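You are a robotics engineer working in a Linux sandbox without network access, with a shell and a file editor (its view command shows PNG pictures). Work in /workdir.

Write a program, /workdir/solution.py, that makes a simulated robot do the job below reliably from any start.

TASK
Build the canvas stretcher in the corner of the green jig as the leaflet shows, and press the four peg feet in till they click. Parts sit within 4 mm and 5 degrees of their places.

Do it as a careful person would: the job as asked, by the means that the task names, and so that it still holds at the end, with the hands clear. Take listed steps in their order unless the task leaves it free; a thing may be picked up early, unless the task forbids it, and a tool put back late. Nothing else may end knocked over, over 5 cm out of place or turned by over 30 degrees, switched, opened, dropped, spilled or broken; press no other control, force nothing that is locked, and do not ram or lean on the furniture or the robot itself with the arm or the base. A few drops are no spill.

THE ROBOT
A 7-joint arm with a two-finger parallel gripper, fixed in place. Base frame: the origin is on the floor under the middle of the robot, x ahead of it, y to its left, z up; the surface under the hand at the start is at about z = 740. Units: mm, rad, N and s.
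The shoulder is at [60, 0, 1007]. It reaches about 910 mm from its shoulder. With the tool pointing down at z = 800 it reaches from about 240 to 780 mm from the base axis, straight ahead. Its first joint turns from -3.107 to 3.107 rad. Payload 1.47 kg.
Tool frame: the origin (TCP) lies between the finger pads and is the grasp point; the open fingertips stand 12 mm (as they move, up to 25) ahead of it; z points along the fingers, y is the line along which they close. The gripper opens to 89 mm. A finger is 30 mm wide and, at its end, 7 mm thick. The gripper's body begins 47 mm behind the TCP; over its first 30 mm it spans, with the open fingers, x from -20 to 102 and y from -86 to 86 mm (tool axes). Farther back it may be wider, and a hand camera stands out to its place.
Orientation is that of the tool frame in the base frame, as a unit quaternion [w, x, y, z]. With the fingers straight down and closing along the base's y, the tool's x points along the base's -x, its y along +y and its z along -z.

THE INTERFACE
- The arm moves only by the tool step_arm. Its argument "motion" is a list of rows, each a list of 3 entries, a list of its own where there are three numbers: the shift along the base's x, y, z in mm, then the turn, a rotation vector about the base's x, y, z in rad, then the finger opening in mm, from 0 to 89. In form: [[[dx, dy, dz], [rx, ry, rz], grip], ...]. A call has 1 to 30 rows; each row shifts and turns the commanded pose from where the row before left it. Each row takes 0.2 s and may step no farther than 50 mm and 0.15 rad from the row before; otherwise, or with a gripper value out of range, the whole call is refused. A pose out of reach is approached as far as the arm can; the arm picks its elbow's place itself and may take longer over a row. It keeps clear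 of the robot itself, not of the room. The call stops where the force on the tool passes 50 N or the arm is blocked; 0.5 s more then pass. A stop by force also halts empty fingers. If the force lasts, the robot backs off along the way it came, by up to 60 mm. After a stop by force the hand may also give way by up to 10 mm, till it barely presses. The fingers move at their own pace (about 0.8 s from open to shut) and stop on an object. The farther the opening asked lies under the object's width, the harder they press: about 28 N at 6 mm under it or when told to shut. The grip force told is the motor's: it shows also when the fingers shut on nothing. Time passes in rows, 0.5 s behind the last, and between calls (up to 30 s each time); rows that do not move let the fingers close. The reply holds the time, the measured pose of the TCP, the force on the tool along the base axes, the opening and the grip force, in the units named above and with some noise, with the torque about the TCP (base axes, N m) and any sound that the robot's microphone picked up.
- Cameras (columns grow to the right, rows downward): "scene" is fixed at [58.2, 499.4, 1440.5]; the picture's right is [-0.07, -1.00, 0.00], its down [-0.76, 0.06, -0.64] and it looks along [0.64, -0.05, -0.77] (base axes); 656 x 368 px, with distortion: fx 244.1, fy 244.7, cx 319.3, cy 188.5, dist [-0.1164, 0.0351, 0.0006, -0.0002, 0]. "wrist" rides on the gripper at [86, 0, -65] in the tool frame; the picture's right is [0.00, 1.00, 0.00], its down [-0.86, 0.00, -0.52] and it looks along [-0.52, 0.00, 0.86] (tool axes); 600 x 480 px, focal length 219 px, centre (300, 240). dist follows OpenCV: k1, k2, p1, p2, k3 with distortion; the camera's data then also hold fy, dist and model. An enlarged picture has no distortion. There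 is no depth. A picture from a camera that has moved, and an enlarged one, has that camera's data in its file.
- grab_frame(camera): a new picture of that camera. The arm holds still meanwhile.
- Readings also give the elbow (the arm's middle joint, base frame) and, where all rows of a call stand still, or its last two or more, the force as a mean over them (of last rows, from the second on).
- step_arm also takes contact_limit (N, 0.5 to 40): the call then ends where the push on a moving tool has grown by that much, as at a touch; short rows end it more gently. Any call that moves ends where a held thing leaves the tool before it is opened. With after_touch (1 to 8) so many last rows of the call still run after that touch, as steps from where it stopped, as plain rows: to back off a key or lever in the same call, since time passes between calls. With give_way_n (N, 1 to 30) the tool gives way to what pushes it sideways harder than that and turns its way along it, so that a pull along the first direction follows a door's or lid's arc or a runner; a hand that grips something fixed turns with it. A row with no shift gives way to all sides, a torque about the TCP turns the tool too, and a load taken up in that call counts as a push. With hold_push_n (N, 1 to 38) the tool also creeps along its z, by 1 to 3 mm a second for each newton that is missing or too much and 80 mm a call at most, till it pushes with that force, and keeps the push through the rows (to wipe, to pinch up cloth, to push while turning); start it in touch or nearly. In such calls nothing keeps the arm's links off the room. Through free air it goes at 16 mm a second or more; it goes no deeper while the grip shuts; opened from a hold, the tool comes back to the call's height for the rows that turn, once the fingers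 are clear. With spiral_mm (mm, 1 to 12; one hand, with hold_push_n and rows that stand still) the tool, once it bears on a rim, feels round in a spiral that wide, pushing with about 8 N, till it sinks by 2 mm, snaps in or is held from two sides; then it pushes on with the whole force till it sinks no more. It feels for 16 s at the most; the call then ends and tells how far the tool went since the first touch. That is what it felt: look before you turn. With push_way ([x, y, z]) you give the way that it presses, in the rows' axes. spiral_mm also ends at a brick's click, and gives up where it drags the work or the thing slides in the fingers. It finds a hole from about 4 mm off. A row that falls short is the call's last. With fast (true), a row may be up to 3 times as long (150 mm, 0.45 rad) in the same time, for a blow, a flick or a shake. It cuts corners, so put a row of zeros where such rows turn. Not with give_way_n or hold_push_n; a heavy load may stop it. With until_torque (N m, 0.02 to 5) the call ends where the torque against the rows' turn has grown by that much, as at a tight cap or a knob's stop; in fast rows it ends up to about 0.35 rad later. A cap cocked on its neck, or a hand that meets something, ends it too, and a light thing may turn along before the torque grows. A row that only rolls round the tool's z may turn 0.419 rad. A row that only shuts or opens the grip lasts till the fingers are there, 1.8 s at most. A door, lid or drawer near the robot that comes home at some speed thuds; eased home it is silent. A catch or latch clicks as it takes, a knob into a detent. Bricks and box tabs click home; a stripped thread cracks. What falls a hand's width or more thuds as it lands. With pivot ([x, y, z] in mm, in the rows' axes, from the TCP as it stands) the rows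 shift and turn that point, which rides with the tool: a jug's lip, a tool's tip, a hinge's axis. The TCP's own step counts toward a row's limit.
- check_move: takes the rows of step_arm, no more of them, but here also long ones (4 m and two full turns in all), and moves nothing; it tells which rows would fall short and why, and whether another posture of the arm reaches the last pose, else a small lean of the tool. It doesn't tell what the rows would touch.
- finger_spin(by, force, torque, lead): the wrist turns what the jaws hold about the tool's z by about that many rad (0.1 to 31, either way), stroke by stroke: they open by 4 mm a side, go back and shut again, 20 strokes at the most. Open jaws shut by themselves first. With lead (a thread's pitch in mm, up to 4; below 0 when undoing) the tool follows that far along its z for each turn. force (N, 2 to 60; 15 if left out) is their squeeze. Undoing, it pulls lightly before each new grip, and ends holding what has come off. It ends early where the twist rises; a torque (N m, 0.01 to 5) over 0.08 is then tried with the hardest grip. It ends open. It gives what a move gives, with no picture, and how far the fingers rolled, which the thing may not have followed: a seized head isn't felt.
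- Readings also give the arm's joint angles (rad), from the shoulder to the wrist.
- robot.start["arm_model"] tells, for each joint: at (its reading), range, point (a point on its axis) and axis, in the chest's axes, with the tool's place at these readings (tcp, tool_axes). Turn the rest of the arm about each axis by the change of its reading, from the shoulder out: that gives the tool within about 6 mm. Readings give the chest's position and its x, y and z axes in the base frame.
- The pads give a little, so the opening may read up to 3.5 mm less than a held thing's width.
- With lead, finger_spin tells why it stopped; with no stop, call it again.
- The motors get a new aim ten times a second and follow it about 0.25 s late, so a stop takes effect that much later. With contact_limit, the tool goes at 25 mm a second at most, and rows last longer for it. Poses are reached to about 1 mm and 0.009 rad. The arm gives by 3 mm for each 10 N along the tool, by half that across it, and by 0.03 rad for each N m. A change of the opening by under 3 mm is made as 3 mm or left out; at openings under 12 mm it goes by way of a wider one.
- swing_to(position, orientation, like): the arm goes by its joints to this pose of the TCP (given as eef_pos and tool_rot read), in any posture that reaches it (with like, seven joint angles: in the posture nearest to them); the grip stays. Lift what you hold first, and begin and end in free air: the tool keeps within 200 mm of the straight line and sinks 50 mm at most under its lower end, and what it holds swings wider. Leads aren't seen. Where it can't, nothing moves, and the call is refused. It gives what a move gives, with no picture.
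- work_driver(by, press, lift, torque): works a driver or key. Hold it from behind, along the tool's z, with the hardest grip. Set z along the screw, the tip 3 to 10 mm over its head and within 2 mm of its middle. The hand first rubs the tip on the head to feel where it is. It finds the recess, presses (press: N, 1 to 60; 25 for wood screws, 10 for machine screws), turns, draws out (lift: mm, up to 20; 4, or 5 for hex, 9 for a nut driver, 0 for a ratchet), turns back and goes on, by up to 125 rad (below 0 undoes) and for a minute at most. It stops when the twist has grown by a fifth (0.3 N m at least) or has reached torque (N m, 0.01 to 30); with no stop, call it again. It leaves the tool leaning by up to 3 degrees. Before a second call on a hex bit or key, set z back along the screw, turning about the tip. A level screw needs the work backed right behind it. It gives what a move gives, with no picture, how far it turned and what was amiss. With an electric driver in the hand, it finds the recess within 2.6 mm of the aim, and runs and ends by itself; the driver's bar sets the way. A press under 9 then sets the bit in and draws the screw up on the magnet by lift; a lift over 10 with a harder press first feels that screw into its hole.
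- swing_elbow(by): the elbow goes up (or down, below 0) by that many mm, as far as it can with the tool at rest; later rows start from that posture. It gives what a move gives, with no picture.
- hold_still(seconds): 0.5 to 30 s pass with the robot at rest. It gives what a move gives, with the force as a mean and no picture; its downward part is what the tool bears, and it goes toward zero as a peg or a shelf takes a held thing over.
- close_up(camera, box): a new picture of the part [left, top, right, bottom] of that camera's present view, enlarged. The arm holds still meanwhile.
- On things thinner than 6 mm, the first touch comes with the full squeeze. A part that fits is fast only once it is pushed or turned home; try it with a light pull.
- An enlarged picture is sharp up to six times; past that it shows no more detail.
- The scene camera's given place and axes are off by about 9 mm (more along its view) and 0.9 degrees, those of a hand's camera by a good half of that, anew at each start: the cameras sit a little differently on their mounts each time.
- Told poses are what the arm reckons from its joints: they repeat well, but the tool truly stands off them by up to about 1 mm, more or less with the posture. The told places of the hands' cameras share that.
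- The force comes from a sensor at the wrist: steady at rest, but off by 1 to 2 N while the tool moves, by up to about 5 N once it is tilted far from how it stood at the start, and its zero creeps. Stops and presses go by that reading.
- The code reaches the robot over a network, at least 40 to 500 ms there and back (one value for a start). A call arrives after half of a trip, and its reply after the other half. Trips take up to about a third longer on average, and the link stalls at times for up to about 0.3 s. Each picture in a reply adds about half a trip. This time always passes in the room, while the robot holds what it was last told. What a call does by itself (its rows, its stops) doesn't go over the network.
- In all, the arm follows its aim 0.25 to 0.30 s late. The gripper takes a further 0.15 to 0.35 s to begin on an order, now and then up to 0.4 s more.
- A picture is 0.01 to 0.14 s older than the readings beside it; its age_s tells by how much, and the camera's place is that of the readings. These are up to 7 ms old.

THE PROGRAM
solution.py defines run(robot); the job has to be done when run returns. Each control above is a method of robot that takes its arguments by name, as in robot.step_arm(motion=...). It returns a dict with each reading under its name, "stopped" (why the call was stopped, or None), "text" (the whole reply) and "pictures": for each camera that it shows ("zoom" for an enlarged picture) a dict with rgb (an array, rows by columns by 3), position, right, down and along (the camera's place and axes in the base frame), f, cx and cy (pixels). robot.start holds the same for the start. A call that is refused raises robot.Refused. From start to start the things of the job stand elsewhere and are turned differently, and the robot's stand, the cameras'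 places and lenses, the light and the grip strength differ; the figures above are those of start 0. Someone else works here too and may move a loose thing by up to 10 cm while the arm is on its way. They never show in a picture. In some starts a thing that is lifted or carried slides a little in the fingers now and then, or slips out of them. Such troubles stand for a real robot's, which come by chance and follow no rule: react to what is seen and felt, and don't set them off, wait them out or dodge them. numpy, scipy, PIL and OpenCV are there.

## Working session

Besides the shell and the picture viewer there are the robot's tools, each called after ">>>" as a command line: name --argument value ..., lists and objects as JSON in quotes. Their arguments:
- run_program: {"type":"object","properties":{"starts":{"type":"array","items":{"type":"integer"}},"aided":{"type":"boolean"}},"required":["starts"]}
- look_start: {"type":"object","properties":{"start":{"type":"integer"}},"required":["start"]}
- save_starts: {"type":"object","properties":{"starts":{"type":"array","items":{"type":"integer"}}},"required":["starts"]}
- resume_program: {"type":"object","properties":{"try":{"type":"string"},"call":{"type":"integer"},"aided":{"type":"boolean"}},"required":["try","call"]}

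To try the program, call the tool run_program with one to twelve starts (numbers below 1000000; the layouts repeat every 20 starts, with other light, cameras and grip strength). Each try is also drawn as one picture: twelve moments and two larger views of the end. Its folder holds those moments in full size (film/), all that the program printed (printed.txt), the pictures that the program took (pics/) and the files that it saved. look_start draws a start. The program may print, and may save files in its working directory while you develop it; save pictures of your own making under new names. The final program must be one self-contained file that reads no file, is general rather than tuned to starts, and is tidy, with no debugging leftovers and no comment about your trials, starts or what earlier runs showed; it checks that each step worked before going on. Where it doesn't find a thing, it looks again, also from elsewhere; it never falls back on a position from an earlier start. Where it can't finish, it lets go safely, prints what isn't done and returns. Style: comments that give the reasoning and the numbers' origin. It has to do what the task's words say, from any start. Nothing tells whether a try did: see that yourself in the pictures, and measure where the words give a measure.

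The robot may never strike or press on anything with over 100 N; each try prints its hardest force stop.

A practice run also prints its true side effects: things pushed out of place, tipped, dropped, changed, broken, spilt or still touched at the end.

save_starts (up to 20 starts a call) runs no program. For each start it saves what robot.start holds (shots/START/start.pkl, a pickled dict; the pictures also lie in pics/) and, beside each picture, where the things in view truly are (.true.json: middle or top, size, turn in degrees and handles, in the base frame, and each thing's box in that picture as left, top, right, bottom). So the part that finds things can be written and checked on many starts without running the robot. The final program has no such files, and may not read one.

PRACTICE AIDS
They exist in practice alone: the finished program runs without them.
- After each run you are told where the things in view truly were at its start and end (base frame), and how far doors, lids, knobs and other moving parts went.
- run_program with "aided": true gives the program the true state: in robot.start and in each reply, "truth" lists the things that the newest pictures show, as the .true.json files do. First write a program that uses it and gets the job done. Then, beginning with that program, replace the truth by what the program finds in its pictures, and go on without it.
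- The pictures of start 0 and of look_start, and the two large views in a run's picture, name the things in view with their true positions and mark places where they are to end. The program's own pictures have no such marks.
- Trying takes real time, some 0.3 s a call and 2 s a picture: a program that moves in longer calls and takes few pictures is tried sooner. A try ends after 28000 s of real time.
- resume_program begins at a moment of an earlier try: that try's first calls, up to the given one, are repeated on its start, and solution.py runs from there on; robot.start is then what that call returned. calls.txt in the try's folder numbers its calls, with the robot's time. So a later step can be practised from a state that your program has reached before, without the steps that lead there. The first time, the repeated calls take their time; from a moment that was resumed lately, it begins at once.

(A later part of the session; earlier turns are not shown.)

```bash
cd /workdir; D=$(ls -d runs/* | tail -1); ls $D; cut -c1-200 $D/log.txt
```

```text
calls.txt
film
film.png
log.txt
pics
printed.txt
shots.pkl
solution.py
1 4s swing_to  -> [372.2, -20.8, 984.4] F [-0.2, -0.4, 0.1] w 88.7 q [-0.1 -0.8 -0.   2.7 -0.   1.   0. ]  
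2 grab_frame {'camera': 'wrist'}
4 6s step_arm n5 d[  89.8  -19.2 -141.9] w0.27 g89  -> [462.6, -40.3, 842.7] F [0.8, 0.1, -0.2] w 88.7 q   
5 8s step_arm n1 d[0. 0. 0.] w0.00 g40  -> [462.1, -40.1, 842.7] F [0.6, 0.0, -0.2] w 40.0 q   
6 10s step_arm n3 d[  0.    0.  -43.1] w0.00 g40  -> [461.9, -39.8, 798.9] F [0.0, 0.1, -0.1] w 40.0 q   
7 12s step_arm n15 d[  0.   0. -30.] w0.00 g40 {'contact_limit': 2.5} -> [462.4, -39.8, 782.9] F [0.2, -0.5, -0.1] w 40.0 q  {'stopped in row 11': "the force on the tool changed by as much as was aske
8 13s step_arm n2 d[ 0.  0. 70.] w0.00 g40  -> [461.7, -39.6, 853.1] F [0.4, 0.0, -0.1] w 40.0 q   
9 15s step_arm n1 d[0. 0. 0.] w0.00 g89  -> [461.7, -39.6, 853.1] F [0.6, 0.0, 0.0] w 88.4 q   
10 18s swing_to  -> [439.0, -4.6, 983.6] F [0.1, 0.1, -0.2] w 88.4 q [-0.  -0.3  0.   2.3  0.   1.1  1.4]  
11 close_up {'camera': 'wrist', 'box': [121, 0, 464, 274]}
12 22s swing_to  -> [442.4, -55.5, 963.4] F [-0.1, 0.1, 0.2] w 88.4 q [-0.2 -0.2 -0.1  2.3  0.3  1.1 -1.8]  
13 close_up {'camera': 'wrist', 'box': [127, 53, 472, 329]}
15 26s step_arm n7 d[ 25.9 243.6  15.8] w0.30 g89  -> [468.5, 187.4, 979.4] F [-1.4, 0.6, 0.3] w 88.4 q   
16 close_up {'camera': 'wrist', 'box': [98, 30, 463, 322]}
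17 28s swing_to  -> [363.1, 292.8, 993.5] F [-0.6, -0.3, -0.1] w 88.4 q [ 0.7 -0.3  0.   2.4  0.2  0.9 -0.8]  
18 close_up {'camera': 'wrist', 'box': [123, 0, 558, 348]}
19 32s swing_to  -> [468.5, -394.8, 1013.5] F [0.3, -0.2, -0.1] w 88.4 q [-0.8  0.3 -0.   1.5  0.   1.3 -2.2]  
20 close_up {'camera': 'wrist', 'box': [62, 0, 494, 345]}
22 34s step_arm n5 d[-93.9 -85.2 -34.3] w0.60 g89  -> [375.5, -479.5, 980.5] F [-1.0, -0.2, 0.6] w 88.4 q   
23 close_up {'camera': 'wrist', 'box': [94, 0, 555, 368]}
```

```bash
cd /workdir && cat build.sh && cat parts/1_geom.py parts/2_arm.py
```

```text
#!/bin/bash
cd /workdir; cat parts/[1-9]_*.py "$@" > solution.py; python3 -c "import ast;ast.parse(open('solution.py').read())"
"""Build the canvas stretcher in the corner of the green jig and press its four peg feet in.

The leaflet's order is kept: a long bar into the corner, the two short bars, the cross brace,
the second long bar, the pegs. Every part is found with the wrist camera by fitting a model of
it to the pictures, is looked at again just before it is gripped, and is measured once it has
been let go. Units are mm, rad and N.
"""
import itertools

import cv2
import numpy as np
from scipy.ndimage import gaussian_filter1d
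from scipy.optimize import least_squares
from scipy.spatial.transform import Rotation

DEG = np.pi / 180
X, Y, Z = np.eye(3)


class Trouble(Exception):
    """A step did not work; the text says what was amiss."""


# ---------------------------------------------------------------------------------------------
# Poses and boxes
# ---------------------------------------------------------------------------------------------

def rot(turn):
    return cv2.Rodrigues(np.asarray(turn, float))[0]


def turn_between(start, end):
    """The rotation vector, in the base's axes, that takes one orientation to another."""
    return Rotation.from_matrix(end @ start.T).as_rotvec()


def length(vector):
    return float(np.linalg.norm(vector))


def unit(vectors):
    return vectors / np.maximum(np.linalg.norm(vectors, axis=-1, keepdims=True), 1e-9)


def wrap(angle):
    return (angle + np.pi) % (2 * np.pi) - np.pi


def bearing(vector):
    return float(np.arctan2(vector[1], vector[0]))


class Pose:
    """A frame: its origin p and its axes, the columns of R. Called on points, it maps them out."""

    def __init__(self, p, R=np.eye(3)):
        self.p, self.R = np.array(p, float), np.array(R, float)
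        self.x, self.y, self.z = self.R.T

    def __call__(self, points):
        return np.asarray(points, float) @ self.R.T + self.p

    def __matmul__(self, other):
        return Pose(self(other.p), self.R @ other.R)

    def local(self, points):
        return (np.asarray(points, float) - self.p) @ self.R

    def inverse(self):
        return Pose(-self.p @ self.R, self.R.T)

    def moved(self, shift, turn=(0, 0, 0)):
        """Shifted, and turned about its own origin, along the base's axes."""
        return Pose(self.p + shift, rot(turn) @ self.R)

    def at_height(self, z):
        return Pose([self.p[0], self.p[1], z], self.R)

    def towards(self, other, share):
        return self.moved(share * (other.p - self.p), share * turn_between(self.R, other.R))


def level(p, yaw=0.0):
    return Pose(p, rot(yaw * Z))


def along_axis(p, axis):
    """A frame whose x is the given axis and whose y is level."""
    x = unit(np.asarray(axis, float))
    y = unit(np.cross(Z, x)) if abs(x[2]) < 0.9999 else Y
    return Pose(p, np.column_stack([x, y, np.cross(x, y)]))


def boxes(pose, spans):
    """Boxes from spans (x0, x1, y0, y1, z0, z1) in a frame: rows of middle, 3 axes, half sizes."""
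    spans = np.array(spans, float).reshape(-1, 3, 2)
    result = np.empty((len(spans), 5, 3))
    result[:, 0] = pose(spans.mean(2))
    result[:, 1:4] = pose.R.T
    result[:, 4] = np.abs(spans[:, :, 1] - spans[:, :, 0]) / 2
    return result


def joined(box_sets):
    return np.concatenate([np.empty((0, 5, 3)), *box_sets])


def corners(box_set):
    signs = np.array(list(itertools.product((-1, 1), repeat=3)))
    return (box_set[:, None, 0] + (signs * box_set[:, None, 4]) @ box_set[:, 1:4]).reshape(-1, 3)


def gap(first, second, most=60.0):
    """The least gap between two sets of boxes by separating axes; below 0 where they overlap."""
    apart = first[:, None, 0] - second[None, :, 0]
    outside = np.abs(np.einsum("nmk,mak->nma", apart, second[:, 1:4])) - second[:, 4]
    i, j = np.nonzero(outside.max(2) - np.linalg.norm(first[:, 4], axis=1)[:, None] < most)
    if not len(i):
        return most
    a, b = first[i], second[j]
    across = np.cross(a[:, 1:4, None], b[:, None, 1:4]).reshape(-1, 9, 3)
    across[np.linalg.norm(across, axis=2) < 1e-4] = Z
    axes = np.concatenate([a[:, 1:4], b[:, 1:4], unit(across)], axis=1)
    free = np.abs(axes @ apart[i, j][:, :, None])
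    for box in (a, b):
        free -= np.abs(axes @ box[:, 1:4].transpose(0, 2, 1)) @ box[:, 4, :, None]
    return min(most, float(free.max(1).min()))


def blocked(eye, points, box_set, grow=0.0):
    """Which points cannot be seen from the eye because a box is in the way."""
    hidden = np.zeros(len(points), bool)
    for box in box_set:
        start = box[1:4] @ (eye - box[0])
        way = (points - eye) @ box[1:4].T
        way[np.abs(way) < 1e-9] = 1e-9
        one, other = (-box[4] - grow - start) / way, (box[4] + grow - start) / way
        enter, leave = np.minimum(one, other).max(1), np.maximum(one, other).min(1)
        hidden |= (enter < leave) & (enter < 1) & (leave > 0)
    return hidden


def inside(points, box_set):
    offsets = np.einsum("nmk,mak->nma", points[:, None] - box_set[None, :, 0], box_set[:, 1:4])
    return (np.abs(offsets) < box_set[:, 4]).all(2).any(1)


# ---------------------------------------------------------------------------------------------
# The hand and the arm
# ---------------------------------------------------------------------------------------------

OPEN = 89.0
PAD_HALF_WIDTH, PAD_THICKNESS = 15.0, 7.0
# The wrist camera in the tool frame (columns: right, down, along) and its picture, as specified.
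CAMERA = Pose([86, 0, -65], np.array([[0, 1, 0], [-0.856, 0, -0.517], [-0.517, 0, 0.856]]).T)
PICTURE_SIZE, FOCAL_LENGTH = np.array([600, 480]), 219.0
# The hand's outline in the tool frame, measured in side views of it: the body in two steps,
# the box on its back, then the camera's stalk and the camera.
HAND_BODY = [(-23, 29, -52, 52, -90, -47), (-38, 38, -52, 52, -185, -90), (-58, -30, -18, 18, -121, -82)]
HAND_CAMERA = [(30, 90, -7, 7, -128, -85), (73, 111, -15, 15, -102, -66)]


def tip(opening):
    """How far the fingertips stand ahead of the TCP: they swing on links. Measured by touch."""
    return float(np.interp(opening, [0, 22, 34, 44, 60, 89], [24.6, 25.4, 25.0, 24.0, 21.3, 12.5]))


def fingertip_spans(opening):
    """The two pads and the narrower plates behind them, which end 10 mm short of the tips."""
    half, end = opening / 2, tip(opening)
    return [span for side in (-1, 1) for span in (
        (-PAD_HALF_WIDTH, PAD_HALF_WIDTH, side * half, side * (half + PAD_THICKNESS), end - 40, end),
        (-10, 10, side * half, side * (half + 13.5), end - 48, end - 10))]


def link_spans(opening):
    """The links that carry the fingers; they bulge outward towards the body."""
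    half, end = opening / 2, tip(opening)
    return [span for side in (-1, 1) for span in (
        (-15, 15, side * min(half, 14), side * (half + 32), end - 75, end - 43),
        (-9, 9, side * 30, side * min(half + 53, 88), end - 100, end - 56))]


def hand_boxes(pose, opening):
    return boxes(pose, fingertip_spans(opening) + link_spans(opening) + HAND_BODY + HAND_CAMERA)


def aimed(heading, lean=0.0):
    """A tool orientation: the camera looks along the heading, and the fingers lean that way."""
    return rot(heading * Z) @ rot(-lean * Y) @ np.diag([-1.0, 1.0, -1.0])


class Arm:
    """The robot's controls, with a model of its joints to choose postures by."""

    def __init__(self, robot):
        self.robot = robot
        model, chest = robot.start["arm_model"], np.array(robot.start["chest position"])
        self.model_angles, self.ranges = np.array(model["at"]), np.array(model["range"])
        self.points, self.axes = np.array(model["point"]) + chest, unit(np.array(model["axis"]))
        self.model_tool = Pose(np.array(model["tcp"]) + chest, np.array(model["tool_axes"]).T)
        self.shoulder = self.points[0]
        self.reply = robot.start
        # Rows add to the commanded pose, which is not told, so it is kept track of here.
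        self.aim, self.opening = self.pose, OPEN

    @property
    def pose(self):
        w, x, y, z = self.reply["tool_rot"]
        return Pose(self.reply["eef_pos"], Rotation.from_quat([x, y, z, w]).as_matrix())

    @property
    def angles(self):
        return np.array(self.reply["joint angles"])

    @property
    def width(self):
        return self.reply["width"]

    def outward(self, point):
        """The level direction from the shoulder to a point."""
        return unit((point - self.shoulder) * [1, 1, 0])

    def forward(self, angles):
        """The tool's pose, and a point and the axis of each joint, at these joint angles."""
        R, shift = np.eye(3), np.zeros(3)
        points, axes = np.empty((7, 3)), np.empty((7, 3))
        for i, turn in enumerate(angles - self.model_angles):
            points[i], axes[i] = R @ self.points[i] + shift, R @ self.axes[i]
            R = R @ rot(turn * self.axes[i])
            shift = points[i] - R @ self.points[i]
        return Pose(shift, R) @ self.model_tool, points, axes

    def solve(self, goal, seed):
        """Joint angles for a pose by damped Newton steps. Joint 3, the elbow's swing, stays put."""
        angles, free = np.array(seed, float), [0, 1, 3, 4, 5, 6]
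        for _ in range(40):
            tool, points, axes = self.forward(angles)
            # 300 mm, about a link's length, count as much as a radian.
            error = np.r_[(goal.p - tool.p) / 300, turn_between(tool.R, goal.R)]
            if np.abs(error).max() < 2e-3:
                return wrap(angles)
            jacobian = np.vstack([np.cross(axes, tool.p - points).T / 300, axes.T])[:, free]
            step = jacobian.T @ np.linalg.solve(jacobian @ jacobian.T + 2e-3 * np.eye(6), error)
            angles[free] += step * min(1.0, 0.5 / np.abs(step).max())
        return None

    def strain(self, angles):
        """How awkward a posture is; infinite where it leaves no room for the small moves."""
        if angles is None:
            return np.inf
        room = np.minimum(angles - self.ranges[:, 0], self.ranges[:, 1] - angles)
        # By the arm model the elbow is straight at 0.4 rad of joint 4, and the wrist at 0 of joint 6.
        if room.min() < 0.15 or angles[3] < 0.65:
            return np.inf
        return float(2 * np.maximum(0.6 - room, 0).sum() + abs(angles[2]) + 0.15 * abs(angles[4])
                     + 2 * max(1.0 - angles[3], 0) + 2 * max(0.4 - abs(angles[5]), 0) + 0.3 * (angles[5] < 0))

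    def postures(self, goal):
        """The postures that reach a pose, the easiest first; the elbow swings out only if it must."""
        azimuth, found = bearing(self.outward(goal.p)), []
        for swings in ((0.0,), (-0.7, 0.7)):
            for swing, (roll, bend) in itertools.product(swings, ((0, 1.0), (-1.5, 1.2), (1.5, 1.2), (0, -0.8))):
                angles = self.solve(goal, [azimuth, 0.3, swing, 1.8, roll, bend, 0.0])
                if np.isfinite(self.strain(angles)) and all(length(angles - other) > 0.1 for other in found):
                    found.append(angles)
            if found:
                break
        return sorted(found, key=self.strain)

    def link_boxes(self, angles):
        """The wrist and the forearm as boxes: their housings are about 90 mm thick."""
        tool, points, _ = self.forward(angles)
        chain = [tool([0, 0, -185]), tool([0, 0, -250]), points[5], points[3]]
        return joined(boxes(along_axis(a, b - a), [(-back, length(b - a) + 40, -45, 45, -45, 45)])
                      for a, b, back in zip(chain, chain[1:], (0, 40, 40)))

    def _rows(self, path, opening):
        return [[(b.p - a.p).tolist(), turn_between(a.R, b.R).tolist(), float(opening)]
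                for a, b in zip([self.aim] + path, path)]

    def line(self, goal, step=40.0, start=None):
        """Poses along the straight way to a goal, within a row's limits of 50 mm and 0.15 rad."""
        start = start or self.aim
        count = int(np.ceil(max(length(goal.p - start.p) / step, length(turn_between(start.R, goal.R)) / 0.13, 1)))
        return [start.towards(goal, (i + 1) / count) for i in range(count)]

    def can_follow(self, path):
        """Asks the robot whether it could follow a path; it takes 30 rows, but long ones."""
        keep = np.unique(np.linspace(0, len(path) - 1, 30).round().astype(int))
        reply = self.robot.check_move(motion=self._rows([path[i] for i in keep], self.opening))
        return "would fall short" not in reply

    def follow(self, path, touch=None):
        """Follows a path. Returns True if it ended early at a touch of that many newtons."""
        limit = {} if touch is None else {"contact_limit": float(touch)}
        for first in range(0, len(path), 30):
            part, start = path[first:first + 30], self.aim
            self.reply = self.robot.step_arm(motion=self._rows(part, self.opening), **limit)
            stopped = self.reply["stopped"] or self.reply.get("out of reach, approached as far as the arm can")
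            if not stopped:
                self.aim = part[-1]
            elif "as much as was asked" in stopped:
                # The commanded pose is then on the rows' line, level with where the tool got to.
                way = part[-1].p - start.p
                self.aim = start.towards(part[-1], (self.pose.p - start.p) @ way / max(way @ way, 1e-9))
                return True
            else:
                self.aim = self.pose
                raise Trouble(stopped)
        return False

    def move(self, goal, step=40.0, touch=None):
        return self.follow(self.line(goal, step), touch)

    def shift(self, by, step=40.0, touch=None):
        return self.move(self.aim.moved(by), step, touch)

    def settle(self, goal, within=0.3):
        """Friction in the joints leaves the tool up to 1 mm off; this takes the rest out."""
        for _ in range(4):
            off, turn = goal.p - self.pose.p, turn_between(self.pose.R, goal.R)
            if length(off) < within and length(turn) < within / 50:
                break
            self.move(self.aim.moved(0.8 * off, 0.8 * turn))

    def swing(self, goal, posture):
        x, y, z, w = Rotation.from_matrix(goal.R).as_quat().tolist()
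        self.reply = self.robot.swing_to(position=goal.p.tolist(), orientation=[w, x, y, z], like=posture.tolist())
        self.aim = self.pose
        if self.reply["stopped"]:
            raise Trouble(self.reply["stopped"])

    def grip(self, opening):
        """Opens or shuts the fingers and returns the width that they come to."""
        if abs(opening - self.opening) > 0.5:
            self.opening = opening
            self.follow([self.aim])
        return self.width
```

```bash
cd /workdir && cat parts/3_things.py parts/4_vision.py
```

```text
# ---------------------------------------------------------------------------------------------
# The things of the job. Sizes were measured in enlarged, rectified pictures.
# ---------------------------------------------------------------------------------------------

TABLE_GUESS = 740.0     # as specified; a touch on the jig tells the true height

# The jig's frame lies in the middle of its plate's top: x along the long fence, away from the
# corner, and y towards the long fence. "Left" is the short fence's side, "far" the long fence's.
PLATE, FENCE = 20.0, 8.0
JIG_PLATE = (-150, 150, -140, 140, -PLATE, 0)
JIG_FENCES = [(-150, 150, 123, 140, 0, FENCE), (-150, -133, 41, 123, 0, FENCE)]
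BOARD, RACK = 6.0, 19.0     # tops of the blue boards and of the brown peg rack, over the table

# Colour weights that fall from inside to outside across each sort of edge.
WOOD_EDGE, GREEN_EDGE = np.array([0.9, 0.3, -0.2]), np.array([-1.0, 1.0, 0.0])
FENCE_ON_GREEN, FENCE_ON_TABLE = np.array([1.0, -1.0, 0.0]), np.array([0.2, -1.0, -0.2])


class Edges:
    """Points on the edges of a model, each with the way along its edge and the way out."""

    def __init__(self, *rows):
        self.rows = np.concatenate(rows)
        self.points, self.along, self.out, self.colour = self.rows[:, :12].reshape(-1, 4, 3).transpose(1, 0, 2)
        self.group = self.rows[:, 12].astype(int)

    def only(self, keep):
        return Edges(self.rows[keep])


def edge(start, end, out, colour, group, spacing=4.0):
    """Rows for Edges along a line. The last 2 mm are left out: corners are blurred round."""
    start, end = np.array(start, float), np.array(end, float)
    along = unit(end - start)
    places = np.linspace(2, length(end - start) - 2, max(int(length(end - start) / spacing), 4))
    return np.array([[*(start + place * along), *along, *out, *colour, group] for place in places])


def rim(middle, radius, group):
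    """Rows for Edges round a hole in a face that looks along z."""
    ways = [rot(angle * Z) @ X for angle in np.arange(0, 360, 20) * DEG]
    return np.array([[*(middle + radius * way), *np.cross(Z, way), *-way, *WOOD_EDGE, group] for way in ways])


# Only top edges that stand out against the table or the plate when seen from over the jig.
JIG_EDGES = Edges(
    edge((-150, -140, 0), (150, -140, 0), -Y, GREEN_EDGE, 0, 6),
    edge((150, -140, 0), (150, 115, 0), X, GREEN_EDGE, 1, 6),
    edge((-150, -140, 0), (-150, 33, 0), -X, GREEN_EDGE, 2, 6),
    edge((-150, 140, FENCE), (150, 140, FENCE), Y, FENCE_ON_TABLE, 3, 6),
    edge((-150, 41, FENCE), (-150, 140, FENCE), -X, FENCE_ON_TABLE, 4, 6))

THICK, HOLE_RADIUS = 18.0, 3.35


class BarKind:
    """A sort of bar. Its frame: x along it, y across it, z out of its broad face."""

    def __init__(self, name, count, overall, body, width, hole=None):
        self.name, self.count, self.width, self.hole = name, count, width, hole
        self.half, self.half_body = overall / 2, body / 2
        self.spans = [(-self.half_body, self.half_body, -width / 2, width / 2, -THICK / 2, THICK / 2)]
        if body < overall:      # the tenons are a third as thick as the bar
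            self.spans.append((-self.half, self.half, -width / 2, width / 2, -3, 3))
        self.hole_height = self.spans[-1][5]
        self.flat, self.on_edge = self._edges(Y, Z), self._edges(Z, Y)

    def _edges(self, across, up):
        """The outline of the face that is up. Groups: 0 and 1 the sides, 2 and 3 the ends, 4 and 5 the holes."""
        body, tenon = np.array(self.spans[0][1::2]), np.array(self.spans[-1][1::2])
        rows = []
        for group, side in enumerate((-1, 1)):
            rim_of_body = body * (side * across + up)
            rows.append(edge(rim_of_body - body * X, rim_of_body + body * X, side * across, WOOD_EDGE, group))
            # Tenons taper over their last 5 mm, by 2 mm on each face.
            end = side * tenon * X + (tenon - 2 * (len(self.spans) - 1)) * up
            half_end = np.maximum(tenon - 1, 3) * across
            rows.append(edge(end - half_end, end + half_end, side * X, WOOD_EDGE, 2 + group, 2.5))
            if self.half - self.half_body > 20:
                rim_of_tenon = tenon * (side * across + up)
                rows += [edge(rim_of_tenon + way * (self.half_body + 3) * X, rim_of_tenon + way * (self.half - 4) * X,
                              side * across, WOOD_EDGE, group) for way in (-1, 1)]
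            if self.hole and up is Z:
                rows.append(rim(np.array([side * self.hole, 0, self.hole_height]), HOLE_RADIUS, 4 + group))
        return Edges(*rows)


LONG = BarKind("long bar", 2, overall=254, body=254, width=34, hole=110)
SHORT = BarKind("short bar", 2, overall=203, body=135.5, width=34, hole=85)
BRACE = BarKind("cross brace", 1, overall=157, body=135.5, width=24)


class Bar:
    """A bar where it was last seen. Its z points up, or its y where it stands on its edge."""

    def __init__(self, kind, pose, on_edge=False):
        self.kind, self.pose, self.on_edge = kind, pose, on_edge
        self.name = kind.name
        self.edges = kind.on_edge if on_edge else kind.flat

    def boxes(self, pose=None):
        return boxes(pose or self.pose, self.kind.spans)


# A peg's frame: x from its head to its pin, the origin midway along its body. Rows: x, radius.
PEG_PROFILE = np.array([(-13.5, 8.4), (-12.9, 9.0), (-10.0, 9.0), (-6.5, 6.75), (6.0, 6.75), (9.5, 9.5), (13.5, 9.5),
                        (13.5, 2.9), (23.0, 2.9), (24.5, 1.6)])
PEG_HEAD, PEG_SEAT, PEG_POINT, PEG_RADIUS = -13.5, 13.5, 24.5, 9.5


class Peg:
    """A peg foot where it was last seen."""

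    name = "peg foot"

    def __init__(self, pose):
        self.pose = pose

    def boxes(self, pose=None):
        return boxes(pose or self.pose, [(PEG_HEAD, PEG_SEAT, -9.5, 9.5, -9.5, 9.5), (PEG_SEAT, PEG_POINT, -3, 3, -3, 3)])


# ---------------------------------------------------------------------------------------------
# Pictures
# ---------------------------------------------------------------------------------------------

class Shot:
    """A picture with its camera. The mount is the error of the camera's told place, in its own axes."""

    def __init__(self, picture, mount=np.zeros(6), hand=None):
        self.rgb = picture["rgb"].astype(np.float32)
        self.told = Pose(picture["position"], np.column_stack([picture[k] for k in ("right", "down", "along")]))
        self.focal = np.array([picture["f"], picture.get("fy", picture["f"])])
        self.centre = np.array([picture["cx"], picture["cy"]]) - 0.5    # pixels count from their middles
        self.radial = picture["dist"][:2] if "dist" in picture else None
        self.hand = joined([]) if hand is None else hand
        self.remount(mount)

    def remount(self, mount):
        self.camera = self.told @ Pose(mount[:3], rot(mount[3:]))
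        self.eye = self.camera.p

    def project(self, points):
        local = self.camera.local(points)
        flat = local[..., :2] / np.maximum(local[..., 2:], 1.0)
        if self.radial is not None:
            square = np.minimum((flat ** 2).sum(-1, keepdims=True), 3.0)
            flat = flat * (1 + self.radial[0] * square + self.radial[1] * square ** 2)
        return flat * self.focal + self.centre

    def scale(self, points):
        """Pixels to the millimetre at these points."""
        return self.focal[0] / np.maximum(self.camera.local(points)[..., 2], 1.0)

    def rays(self, pixels):
        flat = (np.asarray(pixels, float) - self.centre) / self.focal
        return unit(np.concatenate([flat, np.ones_like(flat[..., :1])], -1)) @ self.camera.R.T

    def on_plane(self, pixels, z):
        rays = self.rays(pixels)
        return self.eye + rays * (z - self.eye[2]) / np.minimum(rays[..., 2:], -0.05)

    def sample(self, pixels, image=None):
        """The picture, or a map of its size, at a grid of pixels."""
        pixels = np.clip(pixels, -9, 9999).astype(np.float32)
        return cv2.remap(self.rgb if image is None else image, pixels, None, cv2.INTER_LINEAR, borderMode=cv2.BORDER_REPLICATE)

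    def sees(self, points, border=3, grow=3.0):
        """Which points lie in the picture and not behind the hand."""
        pixels = self.project(points)
        within = ((pixels > border) & (pixels < np.array(self.rgb.shape[1::-1]) - 1 - border)).all(-1)
        return within & ~blocked(self.eye, points, self.hand, grow)


class Plan:
    """A picture redrawn as a map of a level plane: x runs along the columns, y along the rows."""

    def __init__(self, shot, frame, span, cell):
        self.shot, self.frame, self.cell, self.origin = shot, frame, cell, np.array([span[0], span[2]])
        grid = np.stack(np.meshgrid(np.arange((span[1] - span[0]) // cell), np.arange((span[3] - span[2]) // cell)), -1)
        points = self.place(grid)
        self.rgb = shot.sample(shot.project(points))
        # What the hand hides is worked out for every third cell only, to save time.
        seen = shot.sees(points[::3, ::3].reshape(-1, 3), grow=6.0).reshape(points[::3, ::3].shape[:2])
        self.seen = np.kron(seen, np.ones((3, 3), bool))[:grid.shape[0], :grid.shape[1]]

    def place(self, cells):
        flat = self.origin + np.asarray(cells, float) * self.cell
        return self.frame(np.concatenate([flat, np.zeros_like(flat[..., :1])], -1))


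def tints(rgb, blur=1.0):
    """Red over green, blue over green, and green, as logarithms: shade leaves the first two alone."""
    logs = np.log(cv2.GaussianBlur(rgb, (0, 0), blur) + 4)
    return np.stack([logs[..., 0] - logs[..., 1], logs[..., 2] - logs[..., 1], logs[..., 1]], -1)


def is_green(tint):
    """The jig's green. The sum of the two tints is the same under a warm or a cold light."""
    return (tint[..., 0] + tint[..., 1] < -0.33) & (tint[..., 0] < -0.08) & (tint[..., 2] > np.log(35))


def patches(mask, least, opening=3, closing=1):
    """The outlines of a mask's patches of at least so many cells, the largest first."""
    mask = cv2.morphologyEx(mask.astype(np.uint8), cv2.MORPH_OPEN, np.ones((opening, opening), np.uint8))
    mask = cv2.morphologyEx(mask, cv2.MORPH_CLOSE, np.ones((closing, closing), np.uint8))
    outlines = cv2.findContours(mask, cv2.RETR_EXTERNAL, cv2.CHAIN_APPROX_NONE)[0]
    return sorted((o[:, 0] for o in outlines if cv2.contourArea(o) >= least), key=cv2.contourArea, reverse=True)


def rectangle(points):
    """The least rectangle round level points: its frame and its half sizes."""
    middle, size, angle = cv2.minAreaRect(points[:, :2].astype(np.float32))
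    return level([*middle, points[0, 2]], angle * DEG), np.array(size) / 2


class Matches:
    """For each visible point of a model's edges, the picture's edge nearest across it."""

    def __init__(self, shot, edges, pose, reach, cover):
        points = pose(edges.points)
        visible = shot.sees(points, border=5) & ~blocked(shot.eye, points, cover, -0.3)
        self.shot, self.edges, points = shot, edges.only(visible), points[visible]
        self.pixels = shot.project(points)
        along = unit(shot.project(points + self.edges.along @ pose.R.T) - self.pixels)
        self.normals = along[:, ::-1] * [1, -1]
        outward = shot.project(points + self.edges.out @ pose.R.T) - self.pixels
        self.normals *= np.sign((self.normals * outward).sum(1))[:, None]
        self.scale = shot.scale(points)
        self.contrast = np.zeros(len(points))
        if len(points):
            self._search(along, reach)

    def _search(self, along, reach):
        # The reach covers 12 samples either way, half a pixel apart at the least.
        stride = np.maximum(reach * self.scale / 12, 0.5)[:, None]
        steps = np.arange(-18, 19)
        line = self.pixels[:, None] + (steps * stride)[..., None] * self.normals[:, None]
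        colours = sum(self.shot.sample(line + shift * along[:, None]) for shift in (-1.2, 0, 1.2)) / 3
        signal = (colours * self.edges.colour[:, None]).sum(2)
        sigma = max(1.0, 1.0 / np.median(stride))
        fall = -gaussian_filter1d(signal, sigma, axis=1, order=1) * sigma * 2.5
        fall /= gaussian_filter1d(colours.max(2), 3 * sigma, axis=1) + 25
        # Of several edges the nearer is preferred, and a strong one does not win by strength alone.
        peak = (fall >= np.roll(fall, 1, 1)) & (fall > np.roll(fall, -1, 1)) & (np.abs(steps) <= 14)
        best = np.argmax(peak * np.sqrt(np.clip(fall, 0, 0.3)) * np.exp(-(steps / 14.0) ** 2), axis=1).clip(1, 35)
        before, at, after = (fall[np.arange(len(fall)), best + k] for k in (-1, 0, 1))
        offset = steps[best] + np.clip(0.5 * (before - after) / np.minimum(before - 2 * at + after, -1e-9), -1, 1)
        self.pixels = self.pixels + offset[:, None] * stride * self.normals
        self.contrast = at * peak.any(1)

    def misses(self, pose):
        """How far, in mm, the model's edges lie off the matched ones."""
        return ((self.shot.project(pose(self.edges.points)) - self.pixels) * self.normals).sum(1) / self.scale

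    def weighted(self, pose):
        # Grain and the table's stripes give contrasts of about 0.03; real edges have 0.06 and more.
        return self.misses(pose) * np.clip((self.contrast - 0.03) / 0.08, 0, 1)


ANY_WAY, LEVEL_WAYS = [0, 1, 2, 3, 4, 5], [0, 1, 5]


def nudged(pose, ways, amounts):
    """A pose shifted (ways 0 to 2) and turned (3 to 5; in hundredths of a radian) along the base's axes."""
    change = np.zeros(6)
    change[ways] = amounts
    return pose.moved(change[:3], change[3:] / 100)


def fit_edges(shots, edges, pose, cover, ways=ANY_WAY, reaches=(7, 4, 2, 1.2)):
    """Pulls a model onto the pictures. cover(pose) gives the boxes that may hide its edges.

    Returns the pose, and for each group of edges in view the share of it that was found.
    """
    for reach in reaches:
        found = [Matches(shot, edges, pose, reach, cover(pose)) for shot in shots]

        def misses(amounts, found=found, pose=pose):
            trial = nudged(pose, ways, amounts)
            # The small last term keeps a way that the pictures say nothing about where it is.
            return np.concatenate([matches.weighted(trial) for matches in found] + [0.03 * amounts])

        best = least_squares(misses, np.zeros(len(ways)), loss="cauchy", f_scale=reach / 4, max_nfev=8, xtol=1e-3)
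        pose = nudged(pose, ways, best.x)
    groups = np.concatenate([matches.edges.group for matches in found])
    good = np.concatenate([(np.abs(m.misses(pose)) < 0.6 + 0.6 / m.scale) & (m.contrast > 0.045) for m in found])
    return pose, {g: float(good[groups == g].mean()) for g in np.unique(groups) if (groups == g).sum() >= 4}


def spot_jig(shots, top):
    """The frame and half sizes of the largest green patch within the arm's reach, or None."""
    plans = [Plan(shot, level([0, 0, top]), (-700, 1000, -1000, 1000), 3.0) for shot in shots]
    green = np.any([is_green(tints(plan.rgb)) & plan.seen for plan in plans], axis=0)
    found = patches(green, 300 * 280 / 3 / 3.0 ** 2)    # a third of the plate is enough
    return rectangle(plans[0].place(found[0])) if found else None


def orient_jig(shot, patch):
    """The jig's rough pose from its green patch: the way round that puts the fences on brown."""
    tint = tints(shot.rgb)
    fences = np.array([[(x, 131.5, FENCE) for x in range(-140, 141, 20)] + [(-141.5, y, FENCE) for y in range(50, 121, 10)]])
    # The fence hides 17 mm of the plate's far side, so the patch lies 8.5 mm off the middle.
    trials = [patch @ level([0, 0, 0], quarter * np.pi / 2) @ level([0, 8.5, 0]) for quarter in range(4)]
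    return max(trials, key=lambda pose: np.median(shot.sample(shot.project(pose(fences)), tint)[..., 0]))


def calibrate(shots, jig):
    """The camera's mount error and the jig's pose, from pictures of the jig with the hand turned.

    An error of the mount turns with the hand while the jig stays, which tells the two apart.
    """
    mount, cover = np.zeros(6), joined([])
    own = [fit_edges([shot], JIG_EDGES, jig, lambda _: cover, reaches=(20, 12, 6, 3, 1.5))[0] for shot in shots]
    found = [Matches(shot, JIG_EDGES, pose, 1.5, cover) for shot, pose in zip(shots, own)]

    def misses(values):
        mount[:] = values[:6] / [1, 1, 1, 100, 100, 100]
        for shot in shots:
            shot.remount(mount)
        trial = nudged(jig, LEVEL_WAYS, values[6:])
        return np.concatenate([matches.weighted(trial) for matches in found] + [0.02 * values])

    best = least_squares(misses, np.zeros(9), loss="soft_l1", f_scale=0.5).x
    error = float(np.median(np.abs(misses(best))))
    return mount, nudged(jig, LEVEL_WAYS, best[6:]), error
```

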